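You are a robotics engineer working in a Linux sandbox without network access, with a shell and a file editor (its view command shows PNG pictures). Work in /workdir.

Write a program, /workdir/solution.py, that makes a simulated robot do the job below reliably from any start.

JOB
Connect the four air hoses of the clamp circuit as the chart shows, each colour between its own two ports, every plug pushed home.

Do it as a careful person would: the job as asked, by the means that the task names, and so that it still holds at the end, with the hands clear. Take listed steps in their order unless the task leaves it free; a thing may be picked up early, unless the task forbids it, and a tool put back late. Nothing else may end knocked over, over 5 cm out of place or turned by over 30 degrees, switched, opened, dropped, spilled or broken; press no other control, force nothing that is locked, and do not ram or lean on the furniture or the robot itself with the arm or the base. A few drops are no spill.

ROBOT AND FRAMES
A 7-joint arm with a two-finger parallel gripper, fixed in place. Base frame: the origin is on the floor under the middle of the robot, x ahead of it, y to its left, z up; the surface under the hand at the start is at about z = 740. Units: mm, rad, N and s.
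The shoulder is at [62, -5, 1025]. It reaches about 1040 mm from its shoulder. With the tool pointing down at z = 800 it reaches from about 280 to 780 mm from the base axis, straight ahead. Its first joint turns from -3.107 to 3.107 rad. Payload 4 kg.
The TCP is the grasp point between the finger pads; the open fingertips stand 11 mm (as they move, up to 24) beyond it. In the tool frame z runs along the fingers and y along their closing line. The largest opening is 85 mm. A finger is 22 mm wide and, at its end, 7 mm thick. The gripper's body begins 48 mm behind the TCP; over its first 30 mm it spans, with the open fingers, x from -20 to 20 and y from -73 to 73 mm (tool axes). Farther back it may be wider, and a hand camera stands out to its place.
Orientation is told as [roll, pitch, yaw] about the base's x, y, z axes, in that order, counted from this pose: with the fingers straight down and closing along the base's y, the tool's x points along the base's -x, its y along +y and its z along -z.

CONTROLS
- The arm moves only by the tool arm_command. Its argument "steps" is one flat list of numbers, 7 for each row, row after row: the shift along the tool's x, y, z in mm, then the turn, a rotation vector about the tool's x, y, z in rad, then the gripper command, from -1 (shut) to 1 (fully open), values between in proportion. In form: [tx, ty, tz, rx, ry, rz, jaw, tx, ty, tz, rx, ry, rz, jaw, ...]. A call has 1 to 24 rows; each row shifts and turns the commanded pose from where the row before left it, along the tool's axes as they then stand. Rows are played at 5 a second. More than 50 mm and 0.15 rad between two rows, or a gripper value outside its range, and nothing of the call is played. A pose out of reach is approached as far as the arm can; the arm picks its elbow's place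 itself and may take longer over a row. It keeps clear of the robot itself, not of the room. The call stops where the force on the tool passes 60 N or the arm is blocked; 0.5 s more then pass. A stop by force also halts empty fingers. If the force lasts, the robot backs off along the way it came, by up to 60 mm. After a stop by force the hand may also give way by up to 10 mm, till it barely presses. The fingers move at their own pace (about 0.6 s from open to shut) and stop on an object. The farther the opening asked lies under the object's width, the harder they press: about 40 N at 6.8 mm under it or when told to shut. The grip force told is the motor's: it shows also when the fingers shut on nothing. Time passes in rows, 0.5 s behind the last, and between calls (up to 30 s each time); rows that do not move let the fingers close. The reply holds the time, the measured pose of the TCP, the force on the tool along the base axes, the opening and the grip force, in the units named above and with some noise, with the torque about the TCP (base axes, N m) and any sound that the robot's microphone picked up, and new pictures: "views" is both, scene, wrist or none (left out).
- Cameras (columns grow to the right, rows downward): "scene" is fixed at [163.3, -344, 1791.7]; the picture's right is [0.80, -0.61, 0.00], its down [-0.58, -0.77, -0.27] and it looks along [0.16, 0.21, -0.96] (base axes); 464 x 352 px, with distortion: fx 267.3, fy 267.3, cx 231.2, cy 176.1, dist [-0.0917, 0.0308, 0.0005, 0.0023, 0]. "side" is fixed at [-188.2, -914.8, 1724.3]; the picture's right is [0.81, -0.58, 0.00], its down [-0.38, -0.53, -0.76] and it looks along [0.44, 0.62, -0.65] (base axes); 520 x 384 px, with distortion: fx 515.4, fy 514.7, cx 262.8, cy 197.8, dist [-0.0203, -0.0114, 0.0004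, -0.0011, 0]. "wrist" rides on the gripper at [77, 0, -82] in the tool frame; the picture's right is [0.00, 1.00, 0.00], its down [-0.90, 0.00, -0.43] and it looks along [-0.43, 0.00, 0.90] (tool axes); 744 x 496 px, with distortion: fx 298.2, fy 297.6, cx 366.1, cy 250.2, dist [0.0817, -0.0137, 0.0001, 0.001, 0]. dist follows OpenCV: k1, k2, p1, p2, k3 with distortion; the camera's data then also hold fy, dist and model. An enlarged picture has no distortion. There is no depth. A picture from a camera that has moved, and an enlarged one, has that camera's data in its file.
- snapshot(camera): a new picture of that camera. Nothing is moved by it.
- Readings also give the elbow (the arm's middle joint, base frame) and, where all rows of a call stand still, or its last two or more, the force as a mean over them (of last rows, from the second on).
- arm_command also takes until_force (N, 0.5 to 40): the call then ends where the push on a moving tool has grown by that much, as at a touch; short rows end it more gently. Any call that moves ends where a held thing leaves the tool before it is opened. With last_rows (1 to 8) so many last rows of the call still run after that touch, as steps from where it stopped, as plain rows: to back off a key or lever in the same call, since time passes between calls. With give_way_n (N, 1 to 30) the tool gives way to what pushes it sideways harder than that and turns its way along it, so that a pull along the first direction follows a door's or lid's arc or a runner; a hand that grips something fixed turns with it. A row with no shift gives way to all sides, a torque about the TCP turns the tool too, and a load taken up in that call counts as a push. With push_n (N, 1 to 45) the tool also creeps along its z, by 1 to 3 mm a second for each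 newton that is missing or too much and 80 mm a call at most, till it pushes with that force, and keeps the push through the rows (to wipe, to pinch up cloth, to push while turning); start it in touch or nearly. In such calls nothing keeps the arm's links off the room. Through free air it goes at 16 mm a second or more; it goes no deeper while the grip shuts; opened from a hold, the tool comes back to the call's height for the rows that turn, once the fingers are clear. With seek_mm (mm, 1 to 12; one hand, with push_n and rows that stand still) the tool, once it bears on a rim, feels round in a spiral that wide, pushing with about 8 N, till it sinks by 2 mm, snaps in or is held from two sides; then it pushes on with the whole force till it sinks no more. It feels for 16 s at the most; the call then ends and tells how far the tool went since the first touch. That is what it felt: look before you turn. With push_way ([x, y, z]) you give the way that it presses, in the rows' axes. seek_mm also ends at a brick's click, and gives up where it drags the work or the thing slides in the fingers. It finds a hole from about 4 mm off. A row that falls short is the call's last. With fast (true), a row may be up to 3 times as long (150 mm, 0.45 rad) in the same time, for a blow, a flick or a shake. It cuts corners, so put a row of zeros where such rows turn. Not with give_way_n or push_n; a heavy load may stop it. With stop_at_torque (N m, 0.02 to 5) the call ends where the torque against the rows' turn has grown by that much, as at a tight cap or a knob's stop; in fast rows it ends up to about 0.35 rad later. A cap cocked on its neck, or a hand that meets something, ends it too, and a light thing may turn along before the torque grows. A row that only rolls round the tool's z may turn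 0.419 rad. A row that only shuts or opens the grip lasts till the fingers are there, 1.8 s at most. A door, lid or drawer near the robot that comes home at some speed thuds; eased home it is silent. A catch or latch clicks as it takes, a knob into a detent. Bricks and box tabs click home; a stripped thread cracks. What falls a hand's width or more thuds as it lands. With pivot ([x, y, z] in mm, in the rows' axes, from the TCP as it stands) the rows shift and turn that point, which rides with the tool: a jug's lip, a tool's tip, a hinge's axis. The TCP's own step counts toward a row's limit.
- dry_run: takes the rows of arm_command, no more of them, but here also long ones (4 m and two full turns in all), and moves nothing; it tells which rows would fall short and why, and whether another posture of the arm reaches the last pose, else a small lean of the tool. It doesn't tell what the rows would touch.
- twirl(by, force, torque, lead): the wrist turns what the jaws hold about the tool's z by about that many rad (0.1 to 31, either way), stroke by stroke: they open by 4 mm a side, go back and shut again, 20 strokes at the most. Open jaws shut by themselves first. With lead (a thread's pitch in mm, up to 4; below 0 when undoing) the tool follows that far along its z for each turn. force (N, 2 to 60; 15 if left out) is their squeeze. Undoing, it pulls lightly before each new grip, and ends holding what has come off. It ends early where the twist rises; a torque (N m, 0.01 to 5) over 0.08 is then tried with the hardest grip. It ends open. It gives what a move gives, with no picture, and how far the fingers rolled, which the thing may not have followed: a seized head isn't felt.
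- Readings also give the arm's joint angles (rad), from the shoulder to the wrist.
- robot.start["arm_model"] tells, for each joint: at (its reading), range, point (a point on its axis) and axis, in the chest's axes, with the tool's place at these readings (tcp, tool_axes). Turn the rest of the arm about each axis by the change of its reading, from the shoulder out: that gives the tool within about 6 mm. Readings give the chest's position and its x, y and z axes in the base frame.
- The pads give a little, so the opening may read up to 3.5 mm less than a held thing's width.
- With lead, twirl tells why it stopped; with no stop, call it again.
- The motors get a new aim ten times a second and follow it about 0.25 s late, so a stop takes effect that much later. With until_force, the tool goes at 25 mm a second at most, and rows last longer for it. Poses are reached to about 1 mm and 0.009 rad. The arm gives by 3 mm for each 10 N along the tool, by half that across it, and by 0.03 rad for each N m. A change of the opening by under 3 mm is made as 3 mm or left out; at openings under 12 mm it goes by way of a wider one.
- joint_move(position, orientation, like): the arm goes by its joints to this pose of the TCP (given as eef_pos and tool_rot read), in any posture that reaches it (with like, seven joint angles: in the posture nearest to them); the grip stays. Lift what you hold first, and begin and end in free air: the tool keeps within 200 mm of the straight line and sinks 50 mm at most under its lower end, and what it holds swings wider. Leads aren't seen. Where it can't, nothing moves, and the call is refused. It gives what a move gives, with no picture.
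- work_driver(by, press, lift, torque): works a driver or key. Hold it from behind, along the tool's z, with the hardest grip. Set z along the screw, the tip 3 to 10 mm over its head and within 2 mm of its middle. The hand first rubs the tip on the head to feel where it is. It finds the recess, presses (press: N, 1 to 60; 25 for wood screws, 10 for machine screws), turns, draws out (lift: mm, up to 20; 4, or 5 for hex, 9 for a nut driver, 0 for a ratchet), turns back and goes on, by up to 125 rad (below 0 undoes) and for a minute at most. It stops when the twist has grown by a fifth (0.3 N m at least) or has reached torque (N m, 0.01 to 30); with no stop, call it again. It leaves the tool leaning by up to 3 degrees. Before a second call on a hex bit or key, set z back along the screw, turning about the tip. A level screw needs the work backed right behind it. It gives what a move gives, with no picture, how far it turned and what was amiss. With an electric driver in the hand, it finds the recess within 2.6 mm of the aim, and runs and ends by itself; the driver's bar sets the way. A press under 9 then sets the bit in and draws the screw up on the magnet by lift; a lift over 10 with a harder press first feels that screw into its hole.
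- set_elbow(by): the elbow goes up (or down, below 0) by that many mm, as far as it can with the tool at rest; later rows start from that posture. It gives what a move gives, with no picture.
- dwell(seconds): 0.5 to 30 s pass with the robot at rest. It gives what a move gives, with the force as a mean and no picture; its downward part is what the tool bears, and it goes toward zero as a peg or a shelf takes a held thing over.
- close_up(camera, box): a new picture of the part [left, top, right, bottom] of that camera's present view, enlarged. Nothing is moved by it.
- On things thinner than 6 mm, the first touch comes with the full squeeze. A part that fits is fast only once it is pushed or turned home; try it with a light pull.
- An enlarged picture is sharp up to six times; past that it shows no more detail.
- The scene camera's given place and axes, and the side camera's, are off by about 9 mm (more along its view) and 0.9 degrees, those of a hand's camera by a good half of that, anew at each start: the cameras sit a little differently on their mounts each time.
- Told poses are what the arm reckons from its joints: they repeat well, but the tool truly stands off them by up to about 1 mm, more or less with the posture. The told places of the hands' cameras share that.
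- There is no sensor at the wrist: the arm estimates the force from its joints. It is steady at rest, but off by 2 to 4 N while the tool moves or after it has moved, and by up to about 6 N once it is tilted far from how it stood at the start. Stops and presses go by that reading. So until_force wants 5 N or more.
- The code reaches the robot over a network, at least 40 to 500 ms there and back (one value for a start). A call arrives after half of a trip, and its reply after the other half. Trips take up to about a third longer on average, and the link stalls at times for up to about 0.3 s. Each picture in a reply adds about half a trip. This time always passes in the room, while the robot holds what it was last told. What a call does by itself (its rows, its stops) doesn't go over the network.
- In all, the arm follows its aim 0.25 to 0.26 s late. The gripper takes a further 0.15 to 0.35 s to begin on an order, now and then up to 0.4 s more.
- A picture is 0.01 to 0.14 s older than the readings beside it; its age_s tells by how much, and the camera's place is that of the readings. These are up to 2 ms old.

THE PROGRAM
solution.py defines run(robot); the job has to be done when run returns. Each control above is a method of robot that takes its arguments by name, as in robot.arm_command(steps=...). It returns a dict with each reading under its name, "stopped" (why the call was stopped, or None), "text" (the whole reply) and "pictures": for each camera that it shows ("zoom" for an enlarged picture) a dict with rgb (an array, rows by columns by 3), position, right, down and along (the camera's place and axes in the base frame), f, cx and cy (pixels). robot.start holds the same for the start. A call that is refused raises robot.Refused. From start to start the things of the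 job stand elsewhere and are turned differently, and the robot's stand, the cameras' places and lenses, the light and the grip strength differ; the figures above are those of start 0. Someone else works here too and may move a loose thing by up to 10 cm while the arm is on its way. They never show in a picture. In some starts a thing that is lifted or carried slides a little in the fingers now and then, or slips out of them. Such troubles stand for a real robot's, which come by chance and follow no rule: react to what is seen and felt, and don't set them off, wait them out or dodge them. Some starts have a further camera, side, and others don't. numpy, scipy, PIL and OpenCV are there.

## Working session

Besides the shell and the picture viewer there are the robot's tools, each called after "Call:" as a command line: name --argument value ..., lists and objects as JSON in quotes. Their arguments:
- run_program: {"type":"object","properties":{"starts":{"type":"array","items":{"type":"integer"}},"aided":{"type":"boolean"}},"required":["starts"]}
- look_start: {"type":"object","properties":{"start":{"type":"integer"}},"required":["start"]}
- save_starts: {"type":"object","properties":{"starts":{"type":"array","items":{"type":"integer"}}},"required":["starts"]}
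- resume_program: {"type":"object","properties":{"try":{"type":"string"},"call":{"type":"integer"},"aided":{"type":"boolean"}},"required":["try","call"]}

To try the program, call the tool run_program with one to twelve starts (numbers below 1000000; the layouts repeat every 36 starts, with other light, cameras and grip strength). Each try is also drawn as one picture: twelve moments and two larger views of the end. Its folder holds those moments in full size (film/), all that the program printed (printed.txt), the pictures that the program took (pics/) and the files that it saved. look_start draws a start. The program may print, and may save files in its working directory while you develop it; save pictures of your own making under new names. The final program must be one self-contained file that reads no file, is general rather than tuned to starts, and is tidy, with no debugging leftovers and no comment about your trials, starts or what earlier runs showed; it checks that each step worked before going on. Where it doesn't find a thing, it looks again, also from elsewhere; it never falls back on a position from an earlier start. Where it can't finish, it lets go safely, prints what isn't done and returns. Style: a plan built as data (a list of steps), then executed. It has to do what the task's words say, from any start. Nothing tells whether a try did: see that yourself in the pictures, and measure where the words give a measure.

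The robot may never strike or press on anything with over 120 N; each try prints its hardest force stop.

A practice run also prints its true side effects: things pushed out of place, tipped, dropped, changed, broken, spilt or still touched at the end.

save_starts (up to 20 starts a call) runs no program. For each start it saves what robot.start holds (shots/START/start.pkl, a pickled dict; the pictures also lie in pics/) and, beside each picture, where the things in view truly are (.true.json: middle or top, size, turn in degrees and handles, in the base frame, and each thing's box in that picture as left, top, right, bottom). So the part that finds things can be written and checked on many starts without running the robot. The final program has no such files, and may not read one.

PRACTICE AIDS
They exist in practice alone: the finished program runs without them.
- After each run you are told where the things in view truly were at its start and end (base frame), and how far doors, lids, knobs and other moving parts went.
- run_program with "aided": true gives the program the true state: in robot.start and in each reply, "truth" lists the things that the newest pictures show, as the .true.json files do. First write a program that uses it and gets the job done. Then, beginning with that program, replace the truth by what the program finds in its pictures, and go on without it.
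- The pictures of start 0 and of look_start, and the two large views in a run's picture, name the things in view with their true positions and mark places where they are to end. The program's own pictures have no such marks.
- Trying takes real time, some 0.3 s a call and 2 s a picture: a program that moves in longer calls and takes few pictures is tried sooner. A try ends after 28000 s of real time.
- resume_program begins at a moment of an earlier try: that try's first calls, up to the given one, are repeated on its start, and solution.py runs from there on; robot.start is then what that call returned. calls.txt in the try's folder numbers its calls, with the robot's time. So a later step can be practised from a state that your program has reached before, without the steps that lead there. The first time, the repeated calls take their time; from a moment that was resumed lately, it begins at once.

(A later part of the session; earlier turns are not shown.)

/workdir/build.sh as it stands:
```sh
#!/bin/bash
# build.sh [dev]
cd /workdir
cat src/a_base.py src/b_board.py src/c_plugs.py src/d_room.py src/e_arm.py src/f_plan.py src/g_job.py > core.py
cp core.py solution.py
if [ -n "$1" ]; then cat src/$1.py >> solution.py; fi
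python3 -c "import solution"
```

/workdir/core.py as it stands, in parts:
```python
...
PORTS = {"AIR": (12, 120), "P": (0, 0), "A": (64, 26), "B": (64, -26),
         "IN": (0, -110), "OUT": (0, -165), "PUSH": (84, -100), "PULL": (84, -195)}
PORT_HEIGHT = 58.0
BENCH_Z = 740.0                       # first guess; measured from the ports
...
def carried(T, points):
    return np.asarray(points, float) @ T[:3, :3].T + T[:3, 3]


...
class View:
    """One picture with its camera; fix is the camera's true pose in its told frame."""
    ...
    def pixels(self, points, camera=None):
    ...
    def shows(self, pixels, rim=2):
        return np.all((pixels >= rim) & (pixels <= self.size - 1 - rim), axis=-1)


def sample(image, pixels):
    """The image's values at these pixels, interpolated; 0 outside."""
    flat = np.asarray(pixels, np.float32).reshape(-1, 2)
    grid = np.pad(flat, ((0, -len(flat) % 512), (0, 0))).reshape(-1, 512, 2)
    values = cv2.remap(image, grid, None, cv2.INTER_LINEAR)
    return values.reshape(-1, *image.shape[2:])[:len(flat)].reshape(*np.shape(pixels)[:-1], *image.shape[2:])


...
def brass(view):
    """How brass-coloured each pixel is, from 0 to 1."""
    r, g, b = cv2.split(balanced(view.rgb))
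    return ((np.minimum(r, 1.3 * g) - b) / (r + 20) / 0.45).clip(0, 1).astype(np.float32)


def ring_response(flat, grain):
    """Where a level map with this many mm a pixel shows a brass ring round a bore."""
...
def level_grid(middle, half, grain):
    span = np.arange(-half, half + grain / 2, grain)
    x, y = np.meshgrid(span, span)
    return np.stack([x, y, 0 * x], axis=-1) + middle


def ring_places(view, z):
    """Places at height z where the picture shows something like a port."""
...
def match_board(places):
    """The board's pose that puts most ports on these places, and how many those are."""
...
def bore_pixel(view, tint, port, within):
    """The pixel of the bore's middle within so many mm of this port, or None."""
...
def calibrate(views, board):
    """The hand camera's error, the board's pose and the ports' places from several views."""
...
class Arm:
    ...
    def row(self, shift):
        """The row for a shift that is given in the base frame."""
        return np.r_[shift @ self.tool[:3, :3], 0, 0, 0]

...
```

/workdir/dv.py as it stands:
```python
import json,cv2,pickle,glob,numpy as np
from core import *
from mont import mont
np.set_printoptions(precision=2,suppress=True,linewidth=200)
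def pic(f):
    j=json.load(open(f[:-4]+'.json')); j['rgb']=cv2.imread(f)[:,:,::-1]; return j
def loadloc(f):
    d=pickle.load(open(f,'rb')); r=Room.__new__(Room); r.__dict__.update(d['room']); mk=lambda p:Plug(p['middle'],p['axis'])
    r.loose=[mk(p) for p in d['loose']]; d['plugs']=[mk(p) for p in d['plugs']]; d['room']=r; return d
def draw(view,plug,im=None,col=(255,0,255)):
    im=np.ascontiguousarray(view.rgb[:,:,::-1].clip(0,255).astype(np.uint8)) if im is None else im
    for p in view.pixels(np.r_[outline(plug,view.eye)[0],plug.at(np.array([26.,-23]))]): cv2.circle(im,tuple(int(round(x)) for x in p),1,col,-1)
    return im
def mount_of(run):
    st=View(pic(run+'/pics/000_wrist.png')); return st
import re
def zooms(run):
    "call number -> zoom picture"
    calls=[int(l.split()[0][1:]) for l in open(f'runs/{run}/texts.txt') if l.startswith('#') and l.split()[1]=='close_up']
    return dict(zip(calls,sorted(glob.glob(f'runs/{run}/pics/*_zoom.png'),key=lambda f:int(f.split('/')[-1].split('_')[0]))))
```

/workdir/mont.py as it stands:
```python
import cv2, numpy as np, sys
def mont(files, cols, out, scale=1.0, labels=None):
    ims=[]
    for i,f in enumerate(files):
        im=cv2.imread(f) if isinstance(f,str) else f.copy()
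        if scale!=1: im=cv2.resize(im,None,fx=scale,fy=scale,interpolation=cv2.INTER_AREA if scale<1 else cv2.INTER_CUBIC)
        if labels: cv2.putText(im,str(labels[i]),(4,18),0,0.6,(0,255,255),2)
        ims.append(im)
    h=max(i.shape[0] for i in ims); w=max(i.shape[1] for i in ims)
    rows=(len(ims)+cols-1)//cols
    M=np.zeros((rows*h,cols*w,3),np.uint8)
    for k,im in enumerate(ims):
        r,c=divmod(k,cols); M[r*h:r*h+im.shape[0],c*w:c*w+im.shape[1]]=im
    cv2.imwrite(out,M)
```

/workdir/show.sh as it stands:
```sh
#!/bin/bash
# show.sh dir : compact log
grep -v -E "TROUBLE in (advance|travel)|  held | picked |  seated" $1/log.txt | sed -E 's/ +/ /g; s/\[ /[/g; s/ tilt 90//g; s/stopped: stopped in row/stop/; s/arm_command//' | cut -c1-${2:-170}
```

View /workdir/v/a.png

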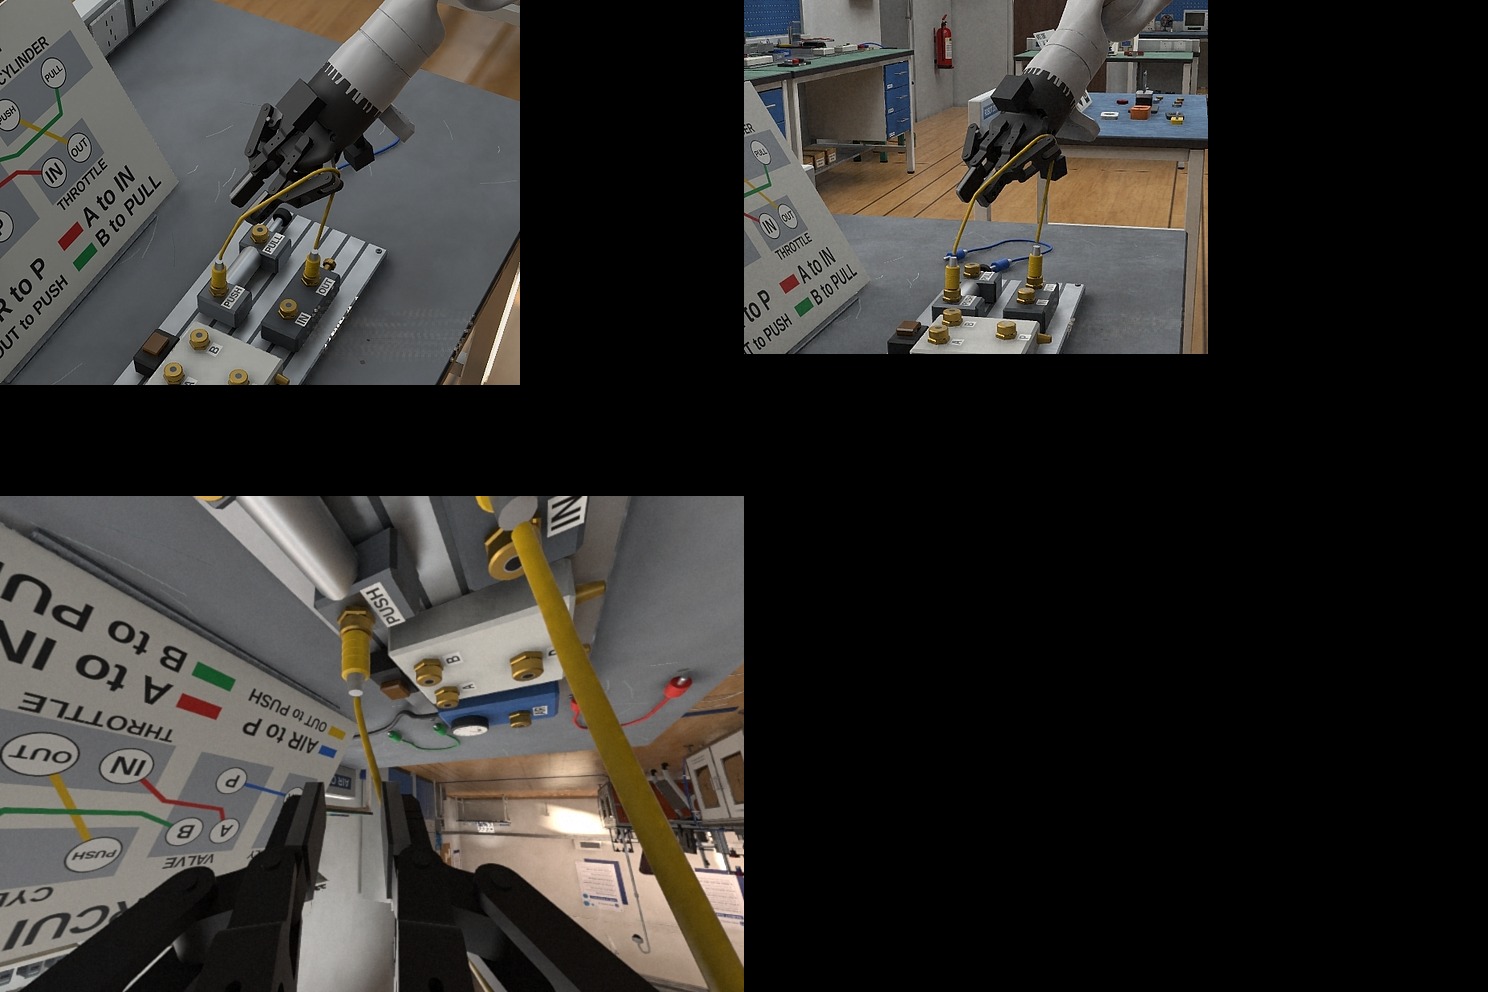

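```bash
cd /workdir; cat > tx.py <<'EOF'
import sys,re,numpy as np
run,a,b=sys.argv[1],int(sys.argv[2]),int(sys.argv[3])
for l in open(f'runs/{run}/texts.txt'):
    m=re.match(r'#(\d+) (\w+)',l)
    if not m or not a<=int(m[1])<=b: continue
    g=lambda k:(re.search(k+r': (\[[^\]]*\]|[-\d.]+)',l) or [0,''])[1]
    if m[2] in('close_up','snapshot'): print(m[1],m[2]); continue
    print(m[1],m[2][:5],g('eef_pos'),g('tool_rot'),'F',g('contact_force'),'M',g('moment'),'w',g('grip_width'),g('gripper_force'),*re.findall(r'heard: \w+|stopped[^|]{0,50}',l))
EOF
grep -A22 "^#523" runs/020_start3/log.txt | cut -c1-200; python3 tx.py 020_start3 536 590
```

```text
#523 1185s locate blue ['[-107.6  -12.2    9.7] h-103 t-4 err [-0.4 -1.   1. ] tilt 83'] others 0
  plan AIR az -120 from [-107.6  -12.2    9.7] h-103 t-4  lean 45 cost 1.9 spot None
#530 1199s  picked w 14.8 F [-0.7 -1.1 -0.4]
#536 1217s  held d [-0.3  0.  -0. ] taken [-2.72, 0.0, 18.48] lean 43.8 err [-0.7 -1.4 -0.5] tilt 4
#538 1219s  held d [-1.2  0.   0.7] taken [-2.72, 0.0, 18.48] lean 41.5 err [-0.3 -0.4  0.4] tilt 3
#554 1238s  press False depth 12.6 peak 49
#555 1238s  held d [-1.   0.  -0.9] taken [-2.72, 0.0, 18.48] lean 43.6 err [-0.4 -1.7  0.3] tilt 0
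#555 1238s  seated
#556 1238s  held d [-0.9  0.  -1. ] taken [-2.72, 0.0, 18.48] lean 43.4 err [-0.5 -1.8  0.3] tilt 0
#571 1256s  press False depth 12.8 peak 51
#572 1256s  held d [-0.8  0.  -1.5] taken [-2.51, 0.0, 18.49] lean 45.2 err [ 0.  -0.8  0.7] tilt 0
#587 1274s  press False depth 14.5 peak 48
#588 1274s  held d [-2.3  0.  -2.3] taken [-2.51, 0.0, 18.49] lean 47.0 err [-1.  -1.8  0.4] tilt 1
#603 1292s  press False depth 13.0 peak 50
  height 1.916722870747066 [2.  0.  1.9] [53. 20. 40.]
  height -1.031653074906032 [-1.   0.  -0.1] [42. 18. 52.]
#615 1316s inspect blue True [[12.0, 121.0, 73.0], [0.0, 1.0, 70.0]]
  height -0.5019002952025611 [-0.5  0.  -0.4] [55. 18. 42.]
  height -0.6222320240428458 [ 0.7  0.  -0.6] [32. 29. 49.]
#622 1331s inspect green True [[85.0, -194.0, 70.0], [64.0, -25.0, 70.0]]
  height 0.1130721722500927 [nan 0.  0.1] [54. 24. 37.]
  height -0.5926496159388503 [ nan  0.  -0.6] [40. 21. 52.]
#629 1346s inspect red True [[0.0, -109.0, 70.0], [64.0, 27.0, 70.0]]
536 close_up
537 arm_c [391.6, 6.7, 842.8] [-0.007, -0.768, 1.052] F [0.2, -1.4, -0.6] M [0.27, 0.14, -0.09] w 14.8 46.9
538 close_up
539 arm_c [392.2, 5.5, 839.6] [0.002, -0.723, 1.045] F [-0.6, 0.4, -0.7] M [-0.11, 0.04, -0.14] w 14.8 46.2
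540 arm_c [392.0, 5.8, 835.5] [0.002, -0.723, 1.045] F [0.4, -1.0, -0.6] M [-0.07, 0.1, 0.04] w 14.8 46.8
541 arm_c [392.6, 5.7, 832.8] [0.002, -0.726, 1.046] F [-0.2, -1.6, 3.9] M [0.05, 0.11, -0.13] w 14.8 47.0
542 arm_c [392.4, 5.5, 829.8] [0.0, -0.73, 1.047] F [2.4, 1.8, 5.2] M [0.12, 0.08, -0.17] w 14.8 46.6
543 arm_c [392.4, 5.3, 827.9] [0.004, -0.733, 1.047] F [-3.0, -0.8, 12.1] M [0.31, -0.15, -0.15] w 14.8 47.2
544 arm_c [392.1, 5.4, 827.1] [-0.003, -0.738, 1.051] F [-1.5, -0.7, 18.1] M [0.14, -0.05, -0.02] w 14.8 46.4
545 arm_c [392.1, 5.0, 825.8] [-0.003, -0.744, 1.052] F [-3.1, 1.4, 26.3] M [0.06, -0.03, -0.12] w 14.8 46.4
546 arm_c [391.9, 5.0, 825.4] [-0.01, -0.749, 1.058] F [-1.3, 0.5, 30.5] M [0.29, -0.17, -0.13] w 14.8 46.6
547 arm_c [391.8, 5.0, 825.3] [-0.012, -0.751, 1.06] F [-1.8, 0.1, 33.9] M [0.32, -0.2, -0.14] w 14.8 46.9
548 arm_c [391.7, 5.2, 824.9] [-0.012, -0.752, 1.059] F [-2.4, -0.1, 38.3] M [0.36, -0.28, -0.15] w 14.8 46.7
549 arm_c [391.6, 5.1, 824.5] [-0.014, -0.756, 1.061] F [-2.4, -0.4, 43.1] M [0.42, -0.24, -0.09] w 14.8 46.6
550 arm_c [391.4, 5.1, 824.4] [-0.021, -0.761, 1.065] F [-1.8, -0.4, 45.0] M [0.58, -0.61, -0.24] w 14.8 46.6
551 arm_c [391.4, 5.1, 823.1] [-0.023, -0.764, 1.065] F [-1.3, -0.5, 48.6] M [0.59, -0.5, -0.18] w 14.8 46.7
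552 arm_c [392.4, 6.2, 825.5] [-0.002, -0.721, 1.046] F [8.0, 4.2, -15.1] M [0.05, -0.19, -0.37] w 14.8 46.6
553 arm_c [392.3, 5.8, 825.4] [-0.002, -0.73, 1.049] F [0.8, 0.6, 4.3] M [0.37, -0.23, -0.29] w 14.8 46.1
554 arm_c [392.5, 5.9, 825.4] [0.002, -0.728, 1.046] F [2.2, 1.3, -2.8] M [0.32, -0.25, -0.31] w 14.8 46.6
555 close_up
556 close_up
557 arm_c [391.6, 5.2, 825.5] [0.004, -0.717, 1.046] F [1.0, -0.5, -0.5] M [0.09, 0.11, -0.19] w 25.6 0.1
558 arm_c [393.3, 6.6, 825.6] [0.0, -0.789, 1.047] F [0.0, -0.7, -1.7] M [0.11, 0.01, -0.15] w 25.6 0.0
559 arm_c [393.4, 6.7, 825.8] [0.0, -0.789, 1.047] F [-0.2, 0.1, -1.2] M [0.08, -0.02, -0.23] w 14.8 46.9
560 arm_c [393.2, 6.6, 825.7] [-0.002, -0.796, 1.049] F [-1.4, -0.6, 8.6] M [0.18, -0.02, -0.19] w 14.8 47.1
561 arm_c [393.0, 6.4, 825.5] [-0.004, -0.803, 1.051] F [-2.4, -1.0, 18.8] M [0.31, -0.07, -0.19] w 14.8 47.1
562 arm_c [392.7, 6.2, 824.2] [-0.01, -0.805, 1.056] F [-1.9, -1.9, 18.9] M [0.43, -0.3, -0.3] w 14.8 46.4
563 arm_c [392.6, 6.1, 824.0] [-0.016, -0.808, 1.059] F [-0.8, -0.9, 22.0] M [0.44, -0.4, -0.31] w 14.8 47.1
564 arm_c [392.5, 6.1, 824.0] [-0.016, -0.811, 1.061] F [-1.2, -1.4, 27.1] M [0.5, -0.43, -0.3] w 14.8 46.9
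565 arm_c [392.4, 5.9, 823.9] [-0.015, -0.819, 1.063] F [-1.3, 0.7, 32.1] M [0.53, -0.45, -0.35] w 14.8 47.3
566 arm_c [392.2, 5.8, 823.8] [-0.021, -0.822, 1.067] F [0.1, 0.2, 36.8] M [0.56, -0.47, -0.34] w 14.8 46.7
567 arm_c [392.0, 5.9, 823.8] [-0.023, -0.824, 1.067] F [-1.8, -1.5, 42.4] M [0.58, -0.44, -0.32] w 14.8 46.7
568 arm_c [391.9, 5.8, 823.6] [-0.025, -0.831, 1.067] F [-0.9, -0.8, 46.7] M [0.62, -0.48, -0.33] w 14.8 47.2
569 arm_c [391.9, 6.1, 822.3] [-0.026, -0.832, 1.068] F [-1.6, -1.7, 51.1] M [0.47, -0.49, -0.34] w 14.8 46.6
570 arm_c [392.9, 7.1, 824.8] [-0.003, -0.787, 1.049] F [7.9, 2.3, -16.8] M [0.3, -0.1, -0.34] w 14.8 46.9
571 arm_c [392.8, 6.9, 824.7] [-0.002, -0.796, 1.049] F [0.1, -0.9, 1.5] M [0.53, -0.21, -0.36] w 14.8 46.9
572 close_up
573 arm_c [392.8, 6.8, 824.6] [-0.002, -0.798, 1.049] F [-1.1, -2.2, -3.3] M [0.43, -0.12, -0.36] w 25.6 0.0
574 arm_c [391.9, 5.4, 824.6] [0.0, -0.78, 1.047] F [-1.2, -0.3, -3.2] M [0.26, -0.23, -0.35] w 25.6 0.1
575 arm_c [391.9, 5.2, 823.7] [0.002, -0.78, 1.045] F [-1.1, -0.1, -1.8] M [0.05, -0.1, -0.3] w 14.8 46.8
576 arm_c [391.8, 5.1, 823.6] [-0.001, -0.785, 1.049] F [-2.8, -0.7, 5.4] M [0.14, -0.2, -0.38] w 14.8 47.1
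577 arm_c [391.5, 5.0, 823.5] [-0.007, -0.792, 1.052] F [-1.3, -1.8, 14.8] M [0.18, -0.2, -0.32] w 14.8 46.8
578 arm_c [391.5, 4.8, 822.5] [-0.007, -0.799, 1.054] F [-3.1, -3.1, 23.8] M [0.4, -0.16, -0.17] w 14.8 46.6
579 arm_c [391.4, 4.7, 822.0] [-0.01, -0.807, 1.058] F [-2.1, -2.0, 30.0] M [0.44, -0.25, -0.19] w 14.8 46.5
580 arm_c [391.3, 4.6, 822.0] [-0.012, -0.808, 1.059] F [-2.3, -2.3, 33.2] M [0.5, -0.27, -0.19] w 14.8 46.8
581 arm_c [391.2, 4.4, 821.5] [-0.016, -0.813, 1.063] F [-2.0, -0.8, 37.6] M [0.55, -0.37, -0.22] w 14.8 46.8
582 arm_c [391.1, 4.3, 821.2] [-0.017, -0.819, 1.065] F [-2.5, -1.3, 43.0] M [0.58, -0.4, -0.2] w 14.8 46.9
583 arm_c [391.0, 4.2, 821.1] [-0.019, -0.822, 1.066] F [-1.7, 0.2, 44.9] M [0.64, -0.53, -0.28] w 14.8 46.9
584 arm_c [391.1, 4.2, 820.8] [-0.028, -0.823, 1.073] F [-0.3, -0.7, 48.4] M [0.77, -0.58, -0.23] w 14.8 47.0
585 arm_c [392.2, 5.6, 823.0] [-0.002, -0.773, 1.051] F [6.8, 3.9, -14.5] M [0.1, 0.21, -0.27] w 14.8 46.2
586 arm_c [392.0, 5.4, 822.8] [-0.005, -0.782, 1.054] F [0.6, 1.2, 2.3] M [0.34, 0.02, -0.32] w 14.8 46.8
587 arm_c [392.1, 5.4, 822.9] [0.0, -0.78, 1.052] F [0.1, 2.7, -1.9] M [0.32, 0.07, -0.3] w 14.8 47.2
588 close_up
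589 arm_c [392.3, 3.9, 822.8] [0.0, -0.78, 1.052] F [-1.6, -0.7, -1.7] M [0.28, -0.15, -0.38] w 25.6 0.0
590 arm_c [391.7, 7.3, 826.8] [0.0, -0.78, 1.052] F [-0.4, -0.5, -2.1] M [0.23, -0.12, -0.31] w 25.6 0.1
```

```bash
cd /workdir; ./show.sh runs/020_start7 190 | grep -v "^ height" | head -60
```

```text
#18 48s False board [387.1 -46.6 740. ] -0.3 fix [0. 0. 0.] {}
#36 98s False board [388.1 -47.1 740. ] 0.1 fix [0. 0. 0.] {}
#54 148s True board [389.8 -50.2 741.7] 0.2 fix [-3.7 -2.6 -4.3] {'red': array([-101., 254.]), 'yellow': array([21., -317.]), 'green': array([103., 268.]), 'blue': array([145., -384.])}
#63 172s locate yellow ['[-21.3 -308.4 7.5] h81 t0 err [2.9 -2.2 2.2]', '[61.7 -325.1 7.5] h78 t0 err [3.1 -1.6 2.2]'] others 1
 plan OUT az 45 from [-21.3 -308.4 7.5] h81 t0 lean 45 cost 0.5 spot [-113.4 -299.4 7.5] h-130 t0
#89 249s press False depth 1.2 peak 28
#100 265s press False depth 1.4 peak 31
#112 282s press False depth 1.3 peak 26
#123 297s press False depth 1.3 peak 27
#133 311s press False depth 1.3 peak 26
#143 325s press False depth 1.3 peak 30
#153 339s press False depth 1.4 peak 26
#164 355s press False depth 1.2 peak 30
 #165 TROUBLE in insert the stem did not find the bore
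 #169  {'until_force': 8} stop 6: the force on the tool changed by as much as was aske [] [368.4, -368.8, 772.9] F [0.7, 0.1, 4.8] w 14.8
#177 414s locate yellow ['[-4.6 -381.8 7.5] h-66 t0 err [3.3 -3.3 0.2] tilt 96'] others 1
 plan PUSH az -135 from [-4.6 -381.8 7.5] h-66 t0 lean 45 cost 1.1 spot [172.4 51.2 7.5] h60 t0
 #180 TROUBLE in pick the plug is not seen where it was
#188 451s locate yellow ['[-5.9 -381.4 7.5] h-65 t0 err [2. -3. 0.2] tilt 96', '[-21.2 -307.2 7.5] h82 t0 err [2. -1. 1.2]'] others 1
 plan SHIFT from [-5.9 -381.4 7.5] h-65 t0 lean 90 cost 0.9 spot [5. -420. 7.5] h-120 t0
 #200  {'until_force': 8} stop 5: the force on the tool changed by as much as was aske [] [396.8, -470.0, 775.5] F [-0.2, -0.7, 2.7] w 14.8
#208 510s locate yellow ['[8.1 -424.9 7.5] h-97 t0 err [2.3 -2.6 1.2] tilt 91', '[14.3 -301.7 7.5] h131 t0 err [1.3 -0.7 2.2]'] others 1
 plan OUT az -165 from [8.1 -424.9 7.5] h-97 t0 lean 45 cost 1.4 spot [-113.4 -299.4 7.5] h-130 t0
 #212 TROUBLE in pick the plug is not seen where it was
#223 552s locate yellow ['[9. -424.4 7.5] h-96 t0 err [3.3 -2.1 1.2] tilt 91', '[15.5 -302. 7.5] h132 t0 err [2.5 -1. 2.2]'] others 1
 plan OUT az -120 from [9. -424.4 7.5] h-96 t0 lean 45 cost 1.6 spot [-87.3 -13.8 7.5] h120 t0
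 #227 TROUBLE in pick the plug is not seen where it was
#238 598s locate yellow ['[8.8 -424.1 7.5] h-96 t0 err [3.1 -1.7 1.2] tilt 91', '[15.5 -302.4 7.5] h130 t0 err [2.5 -1.3 2.2]'] others 1
 plan SHIFT from [15.5 -302.4 7.5] h130 t0 lean 90 cost 1.7 spot [5. -330. 7.5] h30 t0
 #252  {'until_force': 8} stop 5: the force on the tool changed by as much as was aske [] [396.4, -379.9, 775.0] F [-0.5, 0.7, 0.7] w 14.8
#260 666s locate yellow ['[23.7 -426.1 7.5] h-57 t0 err [4. -3.4 1.2] tilt 92', '[10.1 -337.6 7.5] h76 t0 err [2.6 -2.3 2.2]'] others 1
 plan OUT az 90 from [10.1 -337.6 7.5] h76 t0 lean 45 cost 2.1 spot [-113.4 -299.4 7.5] h-130 t0
#287 749s press False depth 1.3 peak 28
#296 762s press False depth 1.3 peak 27
#308 778s press False depth 1.3 peak 31
#318 792s press False depth 1.3 peak 28
#328 807s press False depth 1.4 peak 30
#338 821s press False depth 1.3 peak 29
#350 838s press False depth 1.4 peak 32
#360 852s press False depth 1.5 peak 30
 #361 TROUBLE in insert the stem did not find the bore
#373 915s locate yellow ['[10.3 -327.6 7.5] h50 t0 err [3.3 -1.6 2.2]'] others 1
 plan OUT az 15 from [10.3 -327.6 7.5] h50 t0 lean 55 cost 2.1 spot [-113.4 -299.4 7.5] h-130 t0
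#404 1002s press True depth 15.8 peak 26
#415 1026s locate yellow ['[-78.6 -279.7 11.7] h-122 t-21 err [1.5 -2.3 1.8] tilt 69'] others 0
 plan PUSH az -60 from [-78.6 -279.7 11.7] h-122 t-21 lean 35 cost 0.0 spot None
 #419 TROUBLE in pick the plug is not seen where it was
#428 1056s locate yellow ['[-78. -279.3 11.3] h-123 t-16 err [2.1 -2. 1.6] tilt 69'] others 0
 plan PUSH az -90 from [-78. -279.3 11.3] h-123 t-16 lean 45 cost 1.1 spot None
 #431 TROUBLE in pick the plug is not seen where it was
#440 1085s locate yellow ['[-78.1 -279.3 11.1] h-124 t-16 err [2. -1.9 1.4] tilt 69'] others 0
 plan SHIFT from [-54.4 -247.3 27.9] h-130 t-20 stub 44 lean 90 cost 0.6 spot [-105. -285. 7.5] h-150 t0
#461 1145s locate yellow ['[-97.1 -283.2 7.5] h-112 t0 err [2.3 -1.1 0.2] tilt 82'] others 0
 plan PUSH az 45 from [-97.1 -283.2 7.5] h-112 t0 lean 45 cost 1.1 spot None
 #464 TROUBLE in pick the plug is not seen where it was
#473 1174s locate yellow ['[-97.2 -283.8 8.9] h-112 t-10 err [2.2 -1.7 1.4] tilt 82'] others 0
 plan PUSH az -120 from [-97.2 -283.8 8.9] h-112 t-10 lean 45 cost 1.5 spot None
 #477 TROUBLE in pick the plug is not seen where it was
#486 1204s locate yellow ['[-96.8 -282.9 7.5] h-112 t0 err [2.6 -0.8 0.2] tilt 82'] others 0
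 plan SHIFT from [-73.3 -235.2 17.3] h-115 t-4 stub 55 lean 90 cost 0.7 spot [-50. -330. 7.5] h-120 t0
```

```bash
cd /workdir; cat src/b_board.py; python3 -c "
from mont import mont; import glob
f=sorted(glob.glob('runs/020_start7/pics/*wrist.png'))[:8]
print(f); mont(f[1:7],3,'v/a.png',0.8)"
```

```text
# ------------------------------------------------------------------ finding the board
def brass(view):
    """How brass-coloured each pixel is, from 0 to 1."""
    r, g, b = cv2.split(balanced(view.rgb))
    return ((np.minimum(r, 1.3 * g) - b) / (r + 20) / 0.45).clip(0, 1).astype(np.float32)


def ring_response(flat, grain):
    """Where a level map with this many mm a pixel shows a brass ring round a bore."""
    span = np.arange(-int(17 / grain), int(17 / grain) + 1) * grain
    x, y = np.meshgrid(span, span)
    radius = np.hypot(x, y)

    def mean(zone):
        return cv2.filter2D(flat, -1, (zone / zone.sum()).astype(np.float32))

    ring = (radius > 4.8) & (radius < 8.0)
    weakest = np.min([mean(ring & (side > 0)) for side in (x, -x, y, -y)], axis=0)
    return weakest - mean(radius < 3.2), mean((radius > 14) & (radius < 17))


def level_grid(middle, half, grain):
    span = np.arange(-half, half + grain / 2, grain)
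    x, y = np.meshgrid(span, span)
    return np.stack([x, y, 0 * x], axis=-1) + middle


def ring_places(view, z):
    """Places at height z where the picture shows something like a port."""
    grid = level_grid(np.r_[view.eye[:2], z], 520, 1.0)
    bore, around = ring_response(sample(brass(view), view.pixels(grid)), 1.0)
    score = bore - 0.5 * around
    peaks = (score == ndimage.maximum_filter(score, 15)) & (score > 0.12)
    return grid[peaks][np.argsort(-score[peaks])[:40], :2]


def match_board(places):
    """The board's pose that puts most ports on these places, and how many those are."""
    model = np.array([complex(*xy) for xy in PORTS.values()])
    seen = places[:, 0] + 1j * places[:, 1]
    best = (0, 0, None)
    for i, j in itertools.combinations(range(len(model)), 2):
        factors = (seen[None] - seen[:, None]) / (model[j] - model[i])
        for k, m in zip(*np.nonzero(np.abs(np.abs(factors) - 1) < 0.12)):
            off = np.abs((seen[k] + factors[k, m] * (model - model[i]))[:, None] - seen)
            hit = off.min(axis=1) < 6
            found = (hit.sum(), -off.min(axis=1)[hit].sum(), (model[hit], seen[off.argmin(axis=1)[hit]]))
            best = max(best, found, key=lambda f: f[:2])
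    if best[0] < 2:
        return None, 0
    return board_pose(*best[2], BENCH_Z), best[0]


def board_pose(model, seen, z):
    """The level pose that takes model points to seen ones (both complex)."""
    angle = np.angle(np.sum((seen - seen.mean()) * np.conj(model - model.mean())))
    origin = seen.mean() - np.exp(1j * angle) * model.mean()
    return pose(turn(angle * UP), [origin.real, origin.imag, z])


def bore_pixel(view, tint, port, within):
    """The pixel of the bore's middle within so many mm of this port, or None."""
    grain = 0.25
    grid = level_grid(port, within + 10, grain)
    pixels = view.pixels(grid)
    if not view.shows(view.pixels(level_grid(port, 8, 8))).all() or unit(view.eye - port)[2] < 0.3:
        return None
    flat = sample(tint, pixels)
    score = ring_response(flat, grain)[0] * (np.linalg.norm(grid - port, axis=-1) <= within)
    if score.max() < 0.3:
        return None
    middle = grid[np.unravel_index(score.argmax(), score.shape)]
    for _ in range(3):
        radius = np.linalg.norm(grid - middle, axis=-1)
        rim, bore = np.median(flat[(radius > 5) & (radius < 7.5)]), np.median(flat[radius < 2.5])
        weight = ((0.75 * rim + 0.25 * bore - flat) / (0.5 * (rim - bore) + 1e-6)).clip(0, 1) * (radius < 6)
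        if not 25 < weight.sum() * grain ** 2 < 85:
            return None
        middle = np.tensordot(weight, grid, 2) / weight.sum()
    return view.pixels(middle)


def calibrate(views, board):
    """The hand camera's error, the board's pose and the ports' places from several views."""
    names = list(PORTS)
    model = np.array([(*PORTS[name], PORT_HEIGHT) for name in names], float)
    tints = [brass(view) for view in views]

    def unpack(x):
        placed = board @ pose(turn(x[9] * UP), x[6:9])
        return pose(turn(x[3:6]), x[:3]), placed, carried(placed, model + x[10:].reshape(-1, 3))

    x = np.zeros(10 + model.size)
    for within in (20, 8, 3):
        fix, _, ports = unpack(x)
        sightings = []
        for view, tint in zip(views, tints):
            view.camera = view.told @ fix
            found = [(i, bore_pixel(view, tint, port, within)) for i, port in enumerate(ports)]
            found = [(i, pixel) for i, pixel in found if pixel is not None]
            if found:
                sightings.append((view, [i for i, _ in found], np.array([pixel for _, pixel in found])))
        if len(sightings) < 3:
            return None

        def misses(x):
            fix, _, ports = unpack(x)
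            return np.concatenate([(view.pixels(ports[which], view.told @ fix) - pixels).ravel()
                                   for view, which, pixels in sightings]
                                  + [x[:3] / 25, x[3:6] / 0.04, x[10:] / 2])

        fit = least_squares(misses, x, loss="soft_l1", f_scale=0.4, x_scale="jac")
        x = fit.x
    errors = np.abs(fit.fun[:-6 - model.size])
    if len(errors) < 44 or np.median(errors) > 0.5:
        return None
    fix, placed, ports = unpack(x)
    return fix, placed, dict(zip(names, ports))


['runs/020_start7/pics/000_wrist.png', 'runs/020_start7/pics/003_wrist.png', 'runs/020_start7/pics/005_wrist.png', 'runs/020_start7/pics/009_wrist.png', 'runs/020_start7/pics/012_wrist.png', 'runs/020_start7/pics/017_wrist.png', 'runs/020_start7/pics/020_wrist.png', 'runs/020_start7/pics/024_wrist.png']
```

View /workdir/v/a.png

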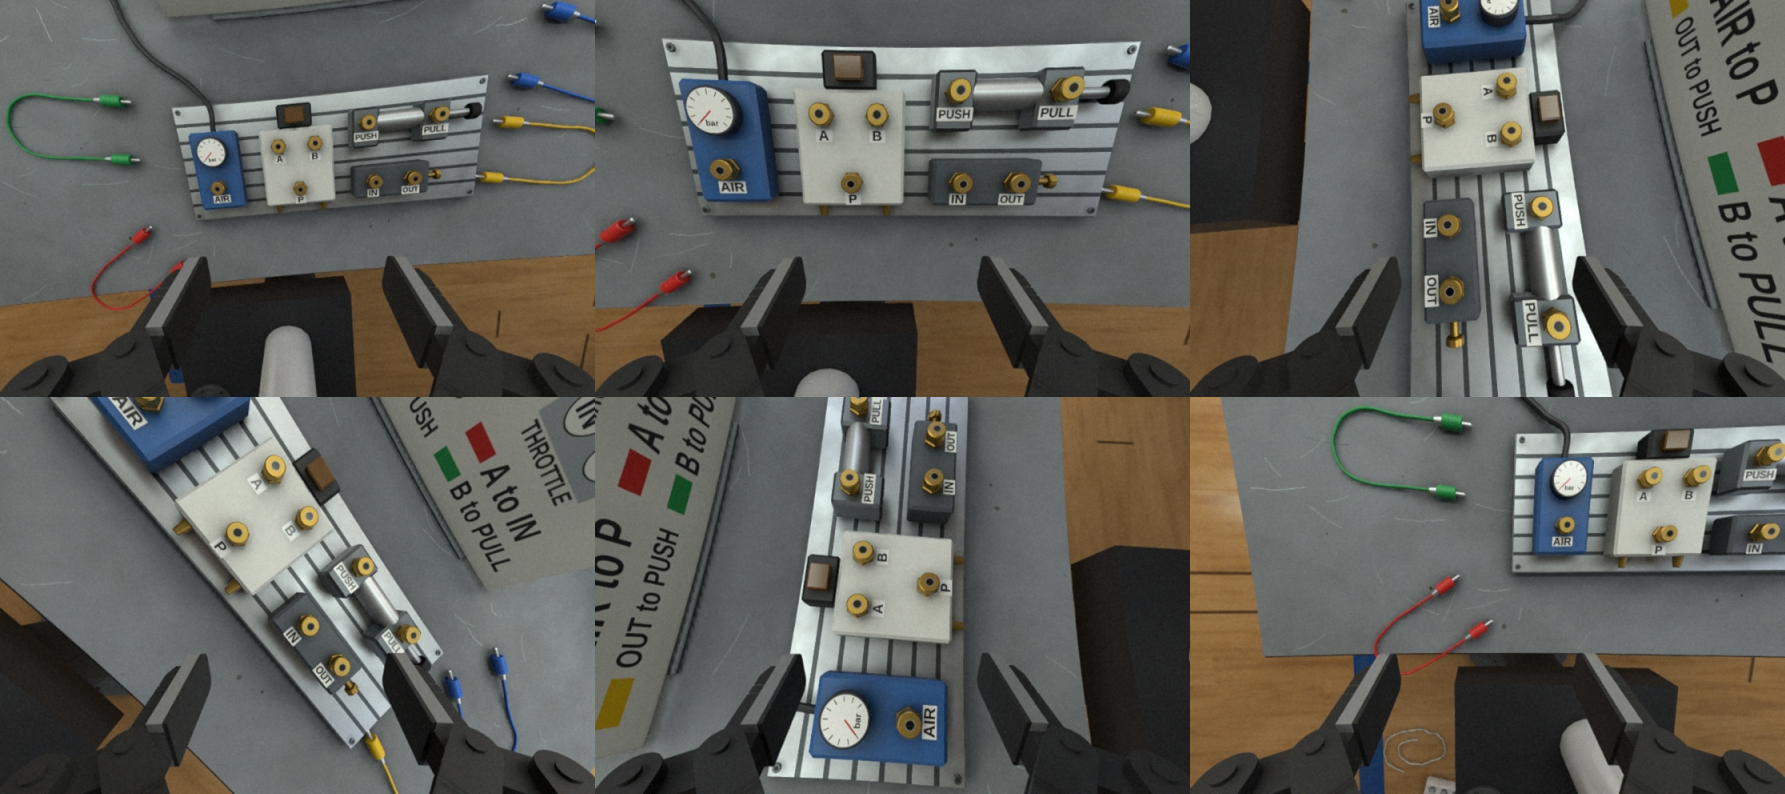

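```bash
cd /workdir; ./build.sh; cat > t30.py <<'EOF'
from dv import *
import core,sys
def survey_views(run,k=0):
    f=sorted(glob.glob(f'runs/{run}/pics/*wrist.png'),key=lambda f:int(f.split('/')[-1].split('_')[0]))[1+7*k:8+7*k]
    return [View(pic(x)) for x in f]
if __name__=='__main__':
  for run in sys.argv[1:]:
    views=survey_views(run)
    board,count=match_board(ring_places(views[0],BENCH_Z+PORT_HEIGHT))
    print(run,count,board[:3,3])
    model=np.array([(*xy,PORT_HEIGHT) for xy in PORTS.values()],float)
    for v in views:
        t=brass(v); row=[]
        for port in carried(board,model):
            grain=.25; within=12
            grid=level_grid(port,within+10,grain); flat=sample(t,v.pixels(grid))
            if not v.shows(v.pixels(level_grid(port,8,8))).all(): row.append('   out   '); continue
            score=ring_response(flat,grain)[0]*(np.linalg.norm(grid-port,axis=-1)<=within)
            m=grid[np.unravel_index(score.argmax(),score.shape)]
            radius=np.linalg.norm(grid-m,axis=-1)
            rim,bore=np.median(flat[(radius>5)&(radius<7.5)]),np.median(flat[radius<2.5])
            w=((0.75*rim+0.25*bore-flat)/(0.5*(rim-bore)+1e-6)).clip(0,1)*(radius<6)
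            row.append('%.2f %3.0f%s'%(score.max(),w.sum()/16,' ' if bore_pixel(v,t,port,within) is not None else '!'))
        print(' | '.join(row))
EOF
python3 t30.py 020_start7 020_start4 020_start3
```

```text
020_start7 8 [387.08 -46.6  740.  ]
0.41  40  | 0.44  44  | 0.42  32  | 0.47  35  | 0.43  45  | 0.45  43  | 0.43  30  | 0.48  31 
0.67  51  | 0.77  48  | 0.75  39  | 0.73  38  | 0.67  48  | 0.72  48  | 0.80  38  | 0.82  42 
   out    | 0.66  49  | 0.69  36  | 0.72  35  | 0.73  49  | 0.88  49  | 0.83  38  | 0.89  42 
   out    | 0.79  39  | 0.86  40  | 0.85  39  | 0.70  35  | 0.69  34  | 0.68  31  | 0.64  32 
0.82  49  | 0.69  48  | 0.72  38  | 0.73  35  | 0.71  44  | 0.80  39  | 0.74  35  |    out   
0.56  30  | 0.60  32  | 0.80  37  | 0.79  37  |    out    |    out    |    out    |    out   
   out    | 0.63  38  |    out    | 0.84  42  | 0.57  35  | 0.56  30  | 0.83  41  | 0.83  39 
020_start4 6 [ 387.32 -377.16  740.  ]
0.68  34  | 0.63  32  | 0.83  38  |    out    | 0.66  32  | 0.66  33  |    out    |    out   
0.70  51  | 0.78  49  | 0.76  42  | 0.78  43  | 0.70  48  | 0.86  42  | 0.83  42  | 0.85  44 
   out    | 0.67  55  | 0.64  42  | 0.71  43  | 0.72  56  | 0.88  54  | 0.83  40  | 0.90  47 
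0.90  47  | 0.85  41  | 0.71  35  | 0.68  34  | 0.88  42  | 0.89  43  | 0.70  34  | 0.68  37 
0.79  57  | 0.73  51  | 0.75  42  | 0.77  41  | 0.78  46  | 0.59  49  | 0.68  41  |    out   
0.58  32  | 0.63  34  | 0.85  40  | 0.85  41  |    out    |    out    |    out    |    out   
   out    |    out    |    out    | 0.87  45  | 0.64  39  | 0.61  34  | 0.86  41  | 0.84  40 
020_start3 8 [397.44 -96.84 740.  ]
0.42  47  | 0.46  42  | 0.47  40  | 0.49  35  | 0.48  41  | 0.45  28  | 0.58  30  | 0.63  32 
0.66  50  | 0.65  49  | 0.70  47  | 0.70  45  | 0.64  38  | 0.83  35  | 0.81  40  | 0.82  38 
   out    | 0.01  55! | 0.01  60! | 0.06  58! | 0.00   0! | 0.01   0! | 0.02  75! | 0.00   0!
   out    | 0.75  44  | 0.53  44  | 0.43  42  | 0.75  36  | 0.25  75! | 0.02  63! | 0.05  68!
0.34  51  | 0.70  41  | 0.73  39  | 0.76  34  | 0.92  46  | 0.76  38  | 0.76  34  |    out   
0.60  32  | 0.71  30  | 0.85  37  | 0.83  36  |    out    |    out    |    out    |    out   
   out    | 0.58  48  |    out    | 0.62  48  | 0.57  48  | 0.60  46  | 0.60  48  | 0.61  40 
```

```bash
cd /workdir; cat > t31.py <<'EOF'
from t30 import *
import core
_ls=core.least_squares
last={}
def ls(f,x,**k):
    r=_ls(f,x,**k); last['r']=r; return r
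core.least_squares=ls
for arg in sys.argv[1:]:
    run,_,k=arg.partition(':'); views=survey_views(run,int(k or 0))
    board,count=match_board(ring_places(views[0],BENCH_Z+PORT_HEIGHT))
    r=calibrate(views,board); fit=last['r']; e=np.abs(fit.fun[:-30])
    print(arg,'ok' if r else 'FAIL','n',len(e),'med %.2f p90 %.2f'%(np.median(e),np.percentile(e,90)),'fix',fit.x[:3],np.degrees(fit.x[3:6]),'z %.1f'%fit.x[8],'port dev',np.abs(fit.x[10:]).max().round(1), 'f',views[0].f,views[0].middle,views[0].dist[:2])
    if not r: print(fit.fun[:-30].reshape(-1,2).T.round(1)); print(fit.x[10:].reshape(-1,3).T)
EOF
python3 t31.py 020_start7 020_start7:1 020_start7:2 020_start{3,4,5,8,9,10,11} 019_start{0,2,12,19} 018_start{1,6,14,18}
```

```text
020_start7 FAIL n 96 med 0.68 p90 1.85 fix [-5.56 -3.64 -2.11] [-0.23  0.99 -0.33] z -1.2 port dev 1.5 f [298.2 297.6] [366.1 250.2] [ 0.08 -0.01]
[[ 0.8  1.8  1.4  1.7  1.4  1.2  1.2  1.5  0.6  2.2  1.2  1.8  1.3  0.2  0.2  0.4  0.1 -0.6 -0.2  0.5  0.8 -0.1  0.8 -0.8 -1.4 -1.2 -0.5 -1.2 -2.  -1.7 -0.6 -1.3 -1.7 -2.  -1.3 -1.6 -2.9  0.1 -0.
   0.3 -0.1 -0.5 -0.8 -0.4 -0.1  0.2  0.3  0.4]
 [ 0.6  0.7  0.2  0.6  0.9  1.1  0.6  1.   0.4  0.1  0.1  0.3  0.3  0.4  0.3  0.5  1.4  0.9  1.1 -0.2 -1.1 -0.9 -2.4 -1.2 -2.5 -1.5 -1.8 -2.5 -2.4 -2.7  1.9 -0.   0.9  0.  -0.9 -0.9 -0.4 -0.5 -0.1
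  -0.5 -0.1  0.1  0.1 -0.5  0.2  0.5 -0.2 -0.1]]
[[-0.1  -0.31  0.26  0.27 -0.42 -0.52  0.53  0.27]
 [ 1.48 -0.08  0.71 -0.03 -0.45 -0.37  0.08 -0.6 ]
 [ 0.33 -0.54  0.37 -0.48  0.26 -0.08 -0.64  0.79]]
020_start7:1 FAIL n 94 med 0.51 p90 1.76 fix [-5.89 -3.62 -2.8 ] [-0.2   1.04 -0.3 ] z -0.5 port dev 1.2 f [298.2 297.6] [366.1 250.2] [ 0.08 -0.01]
[[-0.   0.4  0.4  0.5  0.7  0.2  1.   1.2  2.   1.3  1.7  1.3  0.5  0.5  0.4  0.1 -0.2 -0.1  0.7  0.3 -0.1  1.1 -0.6 -1.1 -1.  -0.5 -1.1 -1.9 -1.4 -0.6 -1.2 -1.8 -2.  -1.7 -1.3 -2.7  0.5  0.1  0.5
   0.  -0.4 -0.8 -0.3  0.   0.3  0.3  0.5]
 [ 0.2 -0.1  0.1  0.1  0.3  0.   0.5  0.3  0.2  0.3  0.4  0.4  0.9  0.7  0.7  1.2  0.7  0.6 -0.3 -0.8 -1.  -2.4 -1.2 -2.2 -1.5 -1.7 -1.8 -2.3 -2.6  0.9  0.   0.6  0.1 -1.  -1.2 -0.6 -0.1  0.3 -0.2
   0.3  0.3  0.  -0.4  0.2  0.8 -0.1 -0. ]]
[[-0.15 -0.32  0.36  0.28 -0.28 -0.78  0.41  0.34]
 [ 1.24  0.04  0.71  0.06 -0.48 -0.53  0.06 -0.66]
 [-0.07 -0.61  0.21 -0.45  0.26  0.29 -0.4   0.82]]
020_start7:2 ok n 94 med 0.45 p90 1.41 fix [-3.75 -2.59 -4.28] [ 0.21  0.82 -0.43] z 1.7 port dev 1.0 f [298.2 297.6] [366.1 250.2] [ 0.08 -0.01]
020_start3 ok n 98 med 0.12 p90 0.34 fix [ 5.93  5.19 -7.52] [-0.67  0.27  0.26] z 0.4 port dev 0.2 f [298.2 297.6] [366.1 250.2] [ 0.08 -0.01]
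020_start4 ok n 88 med 0.19 p90 1.05 fix [6.89 3.13 2.1 ] [0.19 0.07 0.31] z 0.5 port dev 1.1 f [298.2 297.6] [366.1 250.2] [ 0.08 -0.01]
020_start5 ok n 94 med 0.09 p90 0.26 fix [-0.9   3.04  2.85] [-0.46  0.04  0.29] z -0.0 port dev 0.3 f [298.2 297.6] [366.1 250.2] [ 0.08 -0.01]
020_start8 ok n 92 med 0.11 p90 0.27 fix [ 6.28 -2.08  0.08] [-0.29 -0.4  -0.12] z 0.2 port dev 0.2 f [298.2 297.6] [366.1 250.2] [ 0.08 -0.01]
020_start9 ok n 92 med 0.08 p90 0.22 fix [-0.89  2.49  7.52] [-0.04 -0.12  0.3 ] z 0.8 port dev 0.2 f [298.2 297.6] [366.1 250.2] [ 0.08 -0.01]
020_start10 ok n 92 med 0.14 p90 0.32 fix [ 9.09 -0.7  -0.31] [-0.56 -0.21 -0.26] z 1.0 port dev 0.5 f [298.2 297.6] [366.1 250.2] [ 0.08 -0.01]
020_start11 ok n 92 med 0.11 p90 0.25 fix [1.77 1.93 2.94] [-0.01 -0.08 -0.62] z 0.5 port dev 0.2 f [298.2 297.6] [366.1 250.2] [ 0.08 -0.01]
019_start0 ok n 96 med 0.07 p90 0.23 fix [ -0.65   4.02 -10.35] [ 0.09 -0.79  0.49] z 0.0 port dev 0.2 f [298.2 297.6] [366.1 250.2] [ 0.08 -0.01]
019_start2 ok n 96 med 0.20 p90 0.56 fix [-0.88  2.56 -2.88] [-0.11  0.27 -0.23] z 1.7 port dev 0.9 f [298.2 297.6] [366.1 250.2] [ 0.08 -0.01]
019_start12 ok n 92 med 0.19 p90 0.64 fix [ 2.21  2.31 -0.91] [0.37 0.64 0.14] z 0.9 port dev 0.2 f [298.2 297.6] [366.1 250.2] [ 0.08 -0.01]
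019_start19 ok n 92 med 0.10 p90 0.21 fix [1.36 2.28 2.37] [-0.43 -0.02  0.07] z 0.1 port dev 0.2 f [298.2 297.6] [366.1 250.2] [ 0.08 -0.01]
018_start1 ok n 90 med 0.09 p90 0.23 fix [8.33 0.21 9.37] [-0.06  0.06 -0.04] z 0.2 port dev 0.4 f [298.2 297.6] [366.1 250.2] [ 0.08 -0.01]
018_start6 ok n 92 med 0.09 p90 0.25 fix [3.83 7.16 1.41] [-0.01  0.21  0.2 ] z 0.4 port dev 0.3 f [298.2 297.6] [366.1 250.2] [ 0.08 -0.01]
018_start14 ok n 92 med 0.12 p90 0.39 fix [3.82 2.83 6.8 ] [-0.26  0.02 -0.31] z 1.1 port dev 0.2 f [298.2 297.6] [366.1 250.2] [ 0.08 -0.01]
018_start18 ok n 96 med 0.09 p90 0.22 fix [ 1.69  4.98 -9.21] [-0.06  0.42 -0.17] z 0.3 port dev 0.2 f [298.2 297.6] [366.1 250.2] [ 0.08 -0.01]
```

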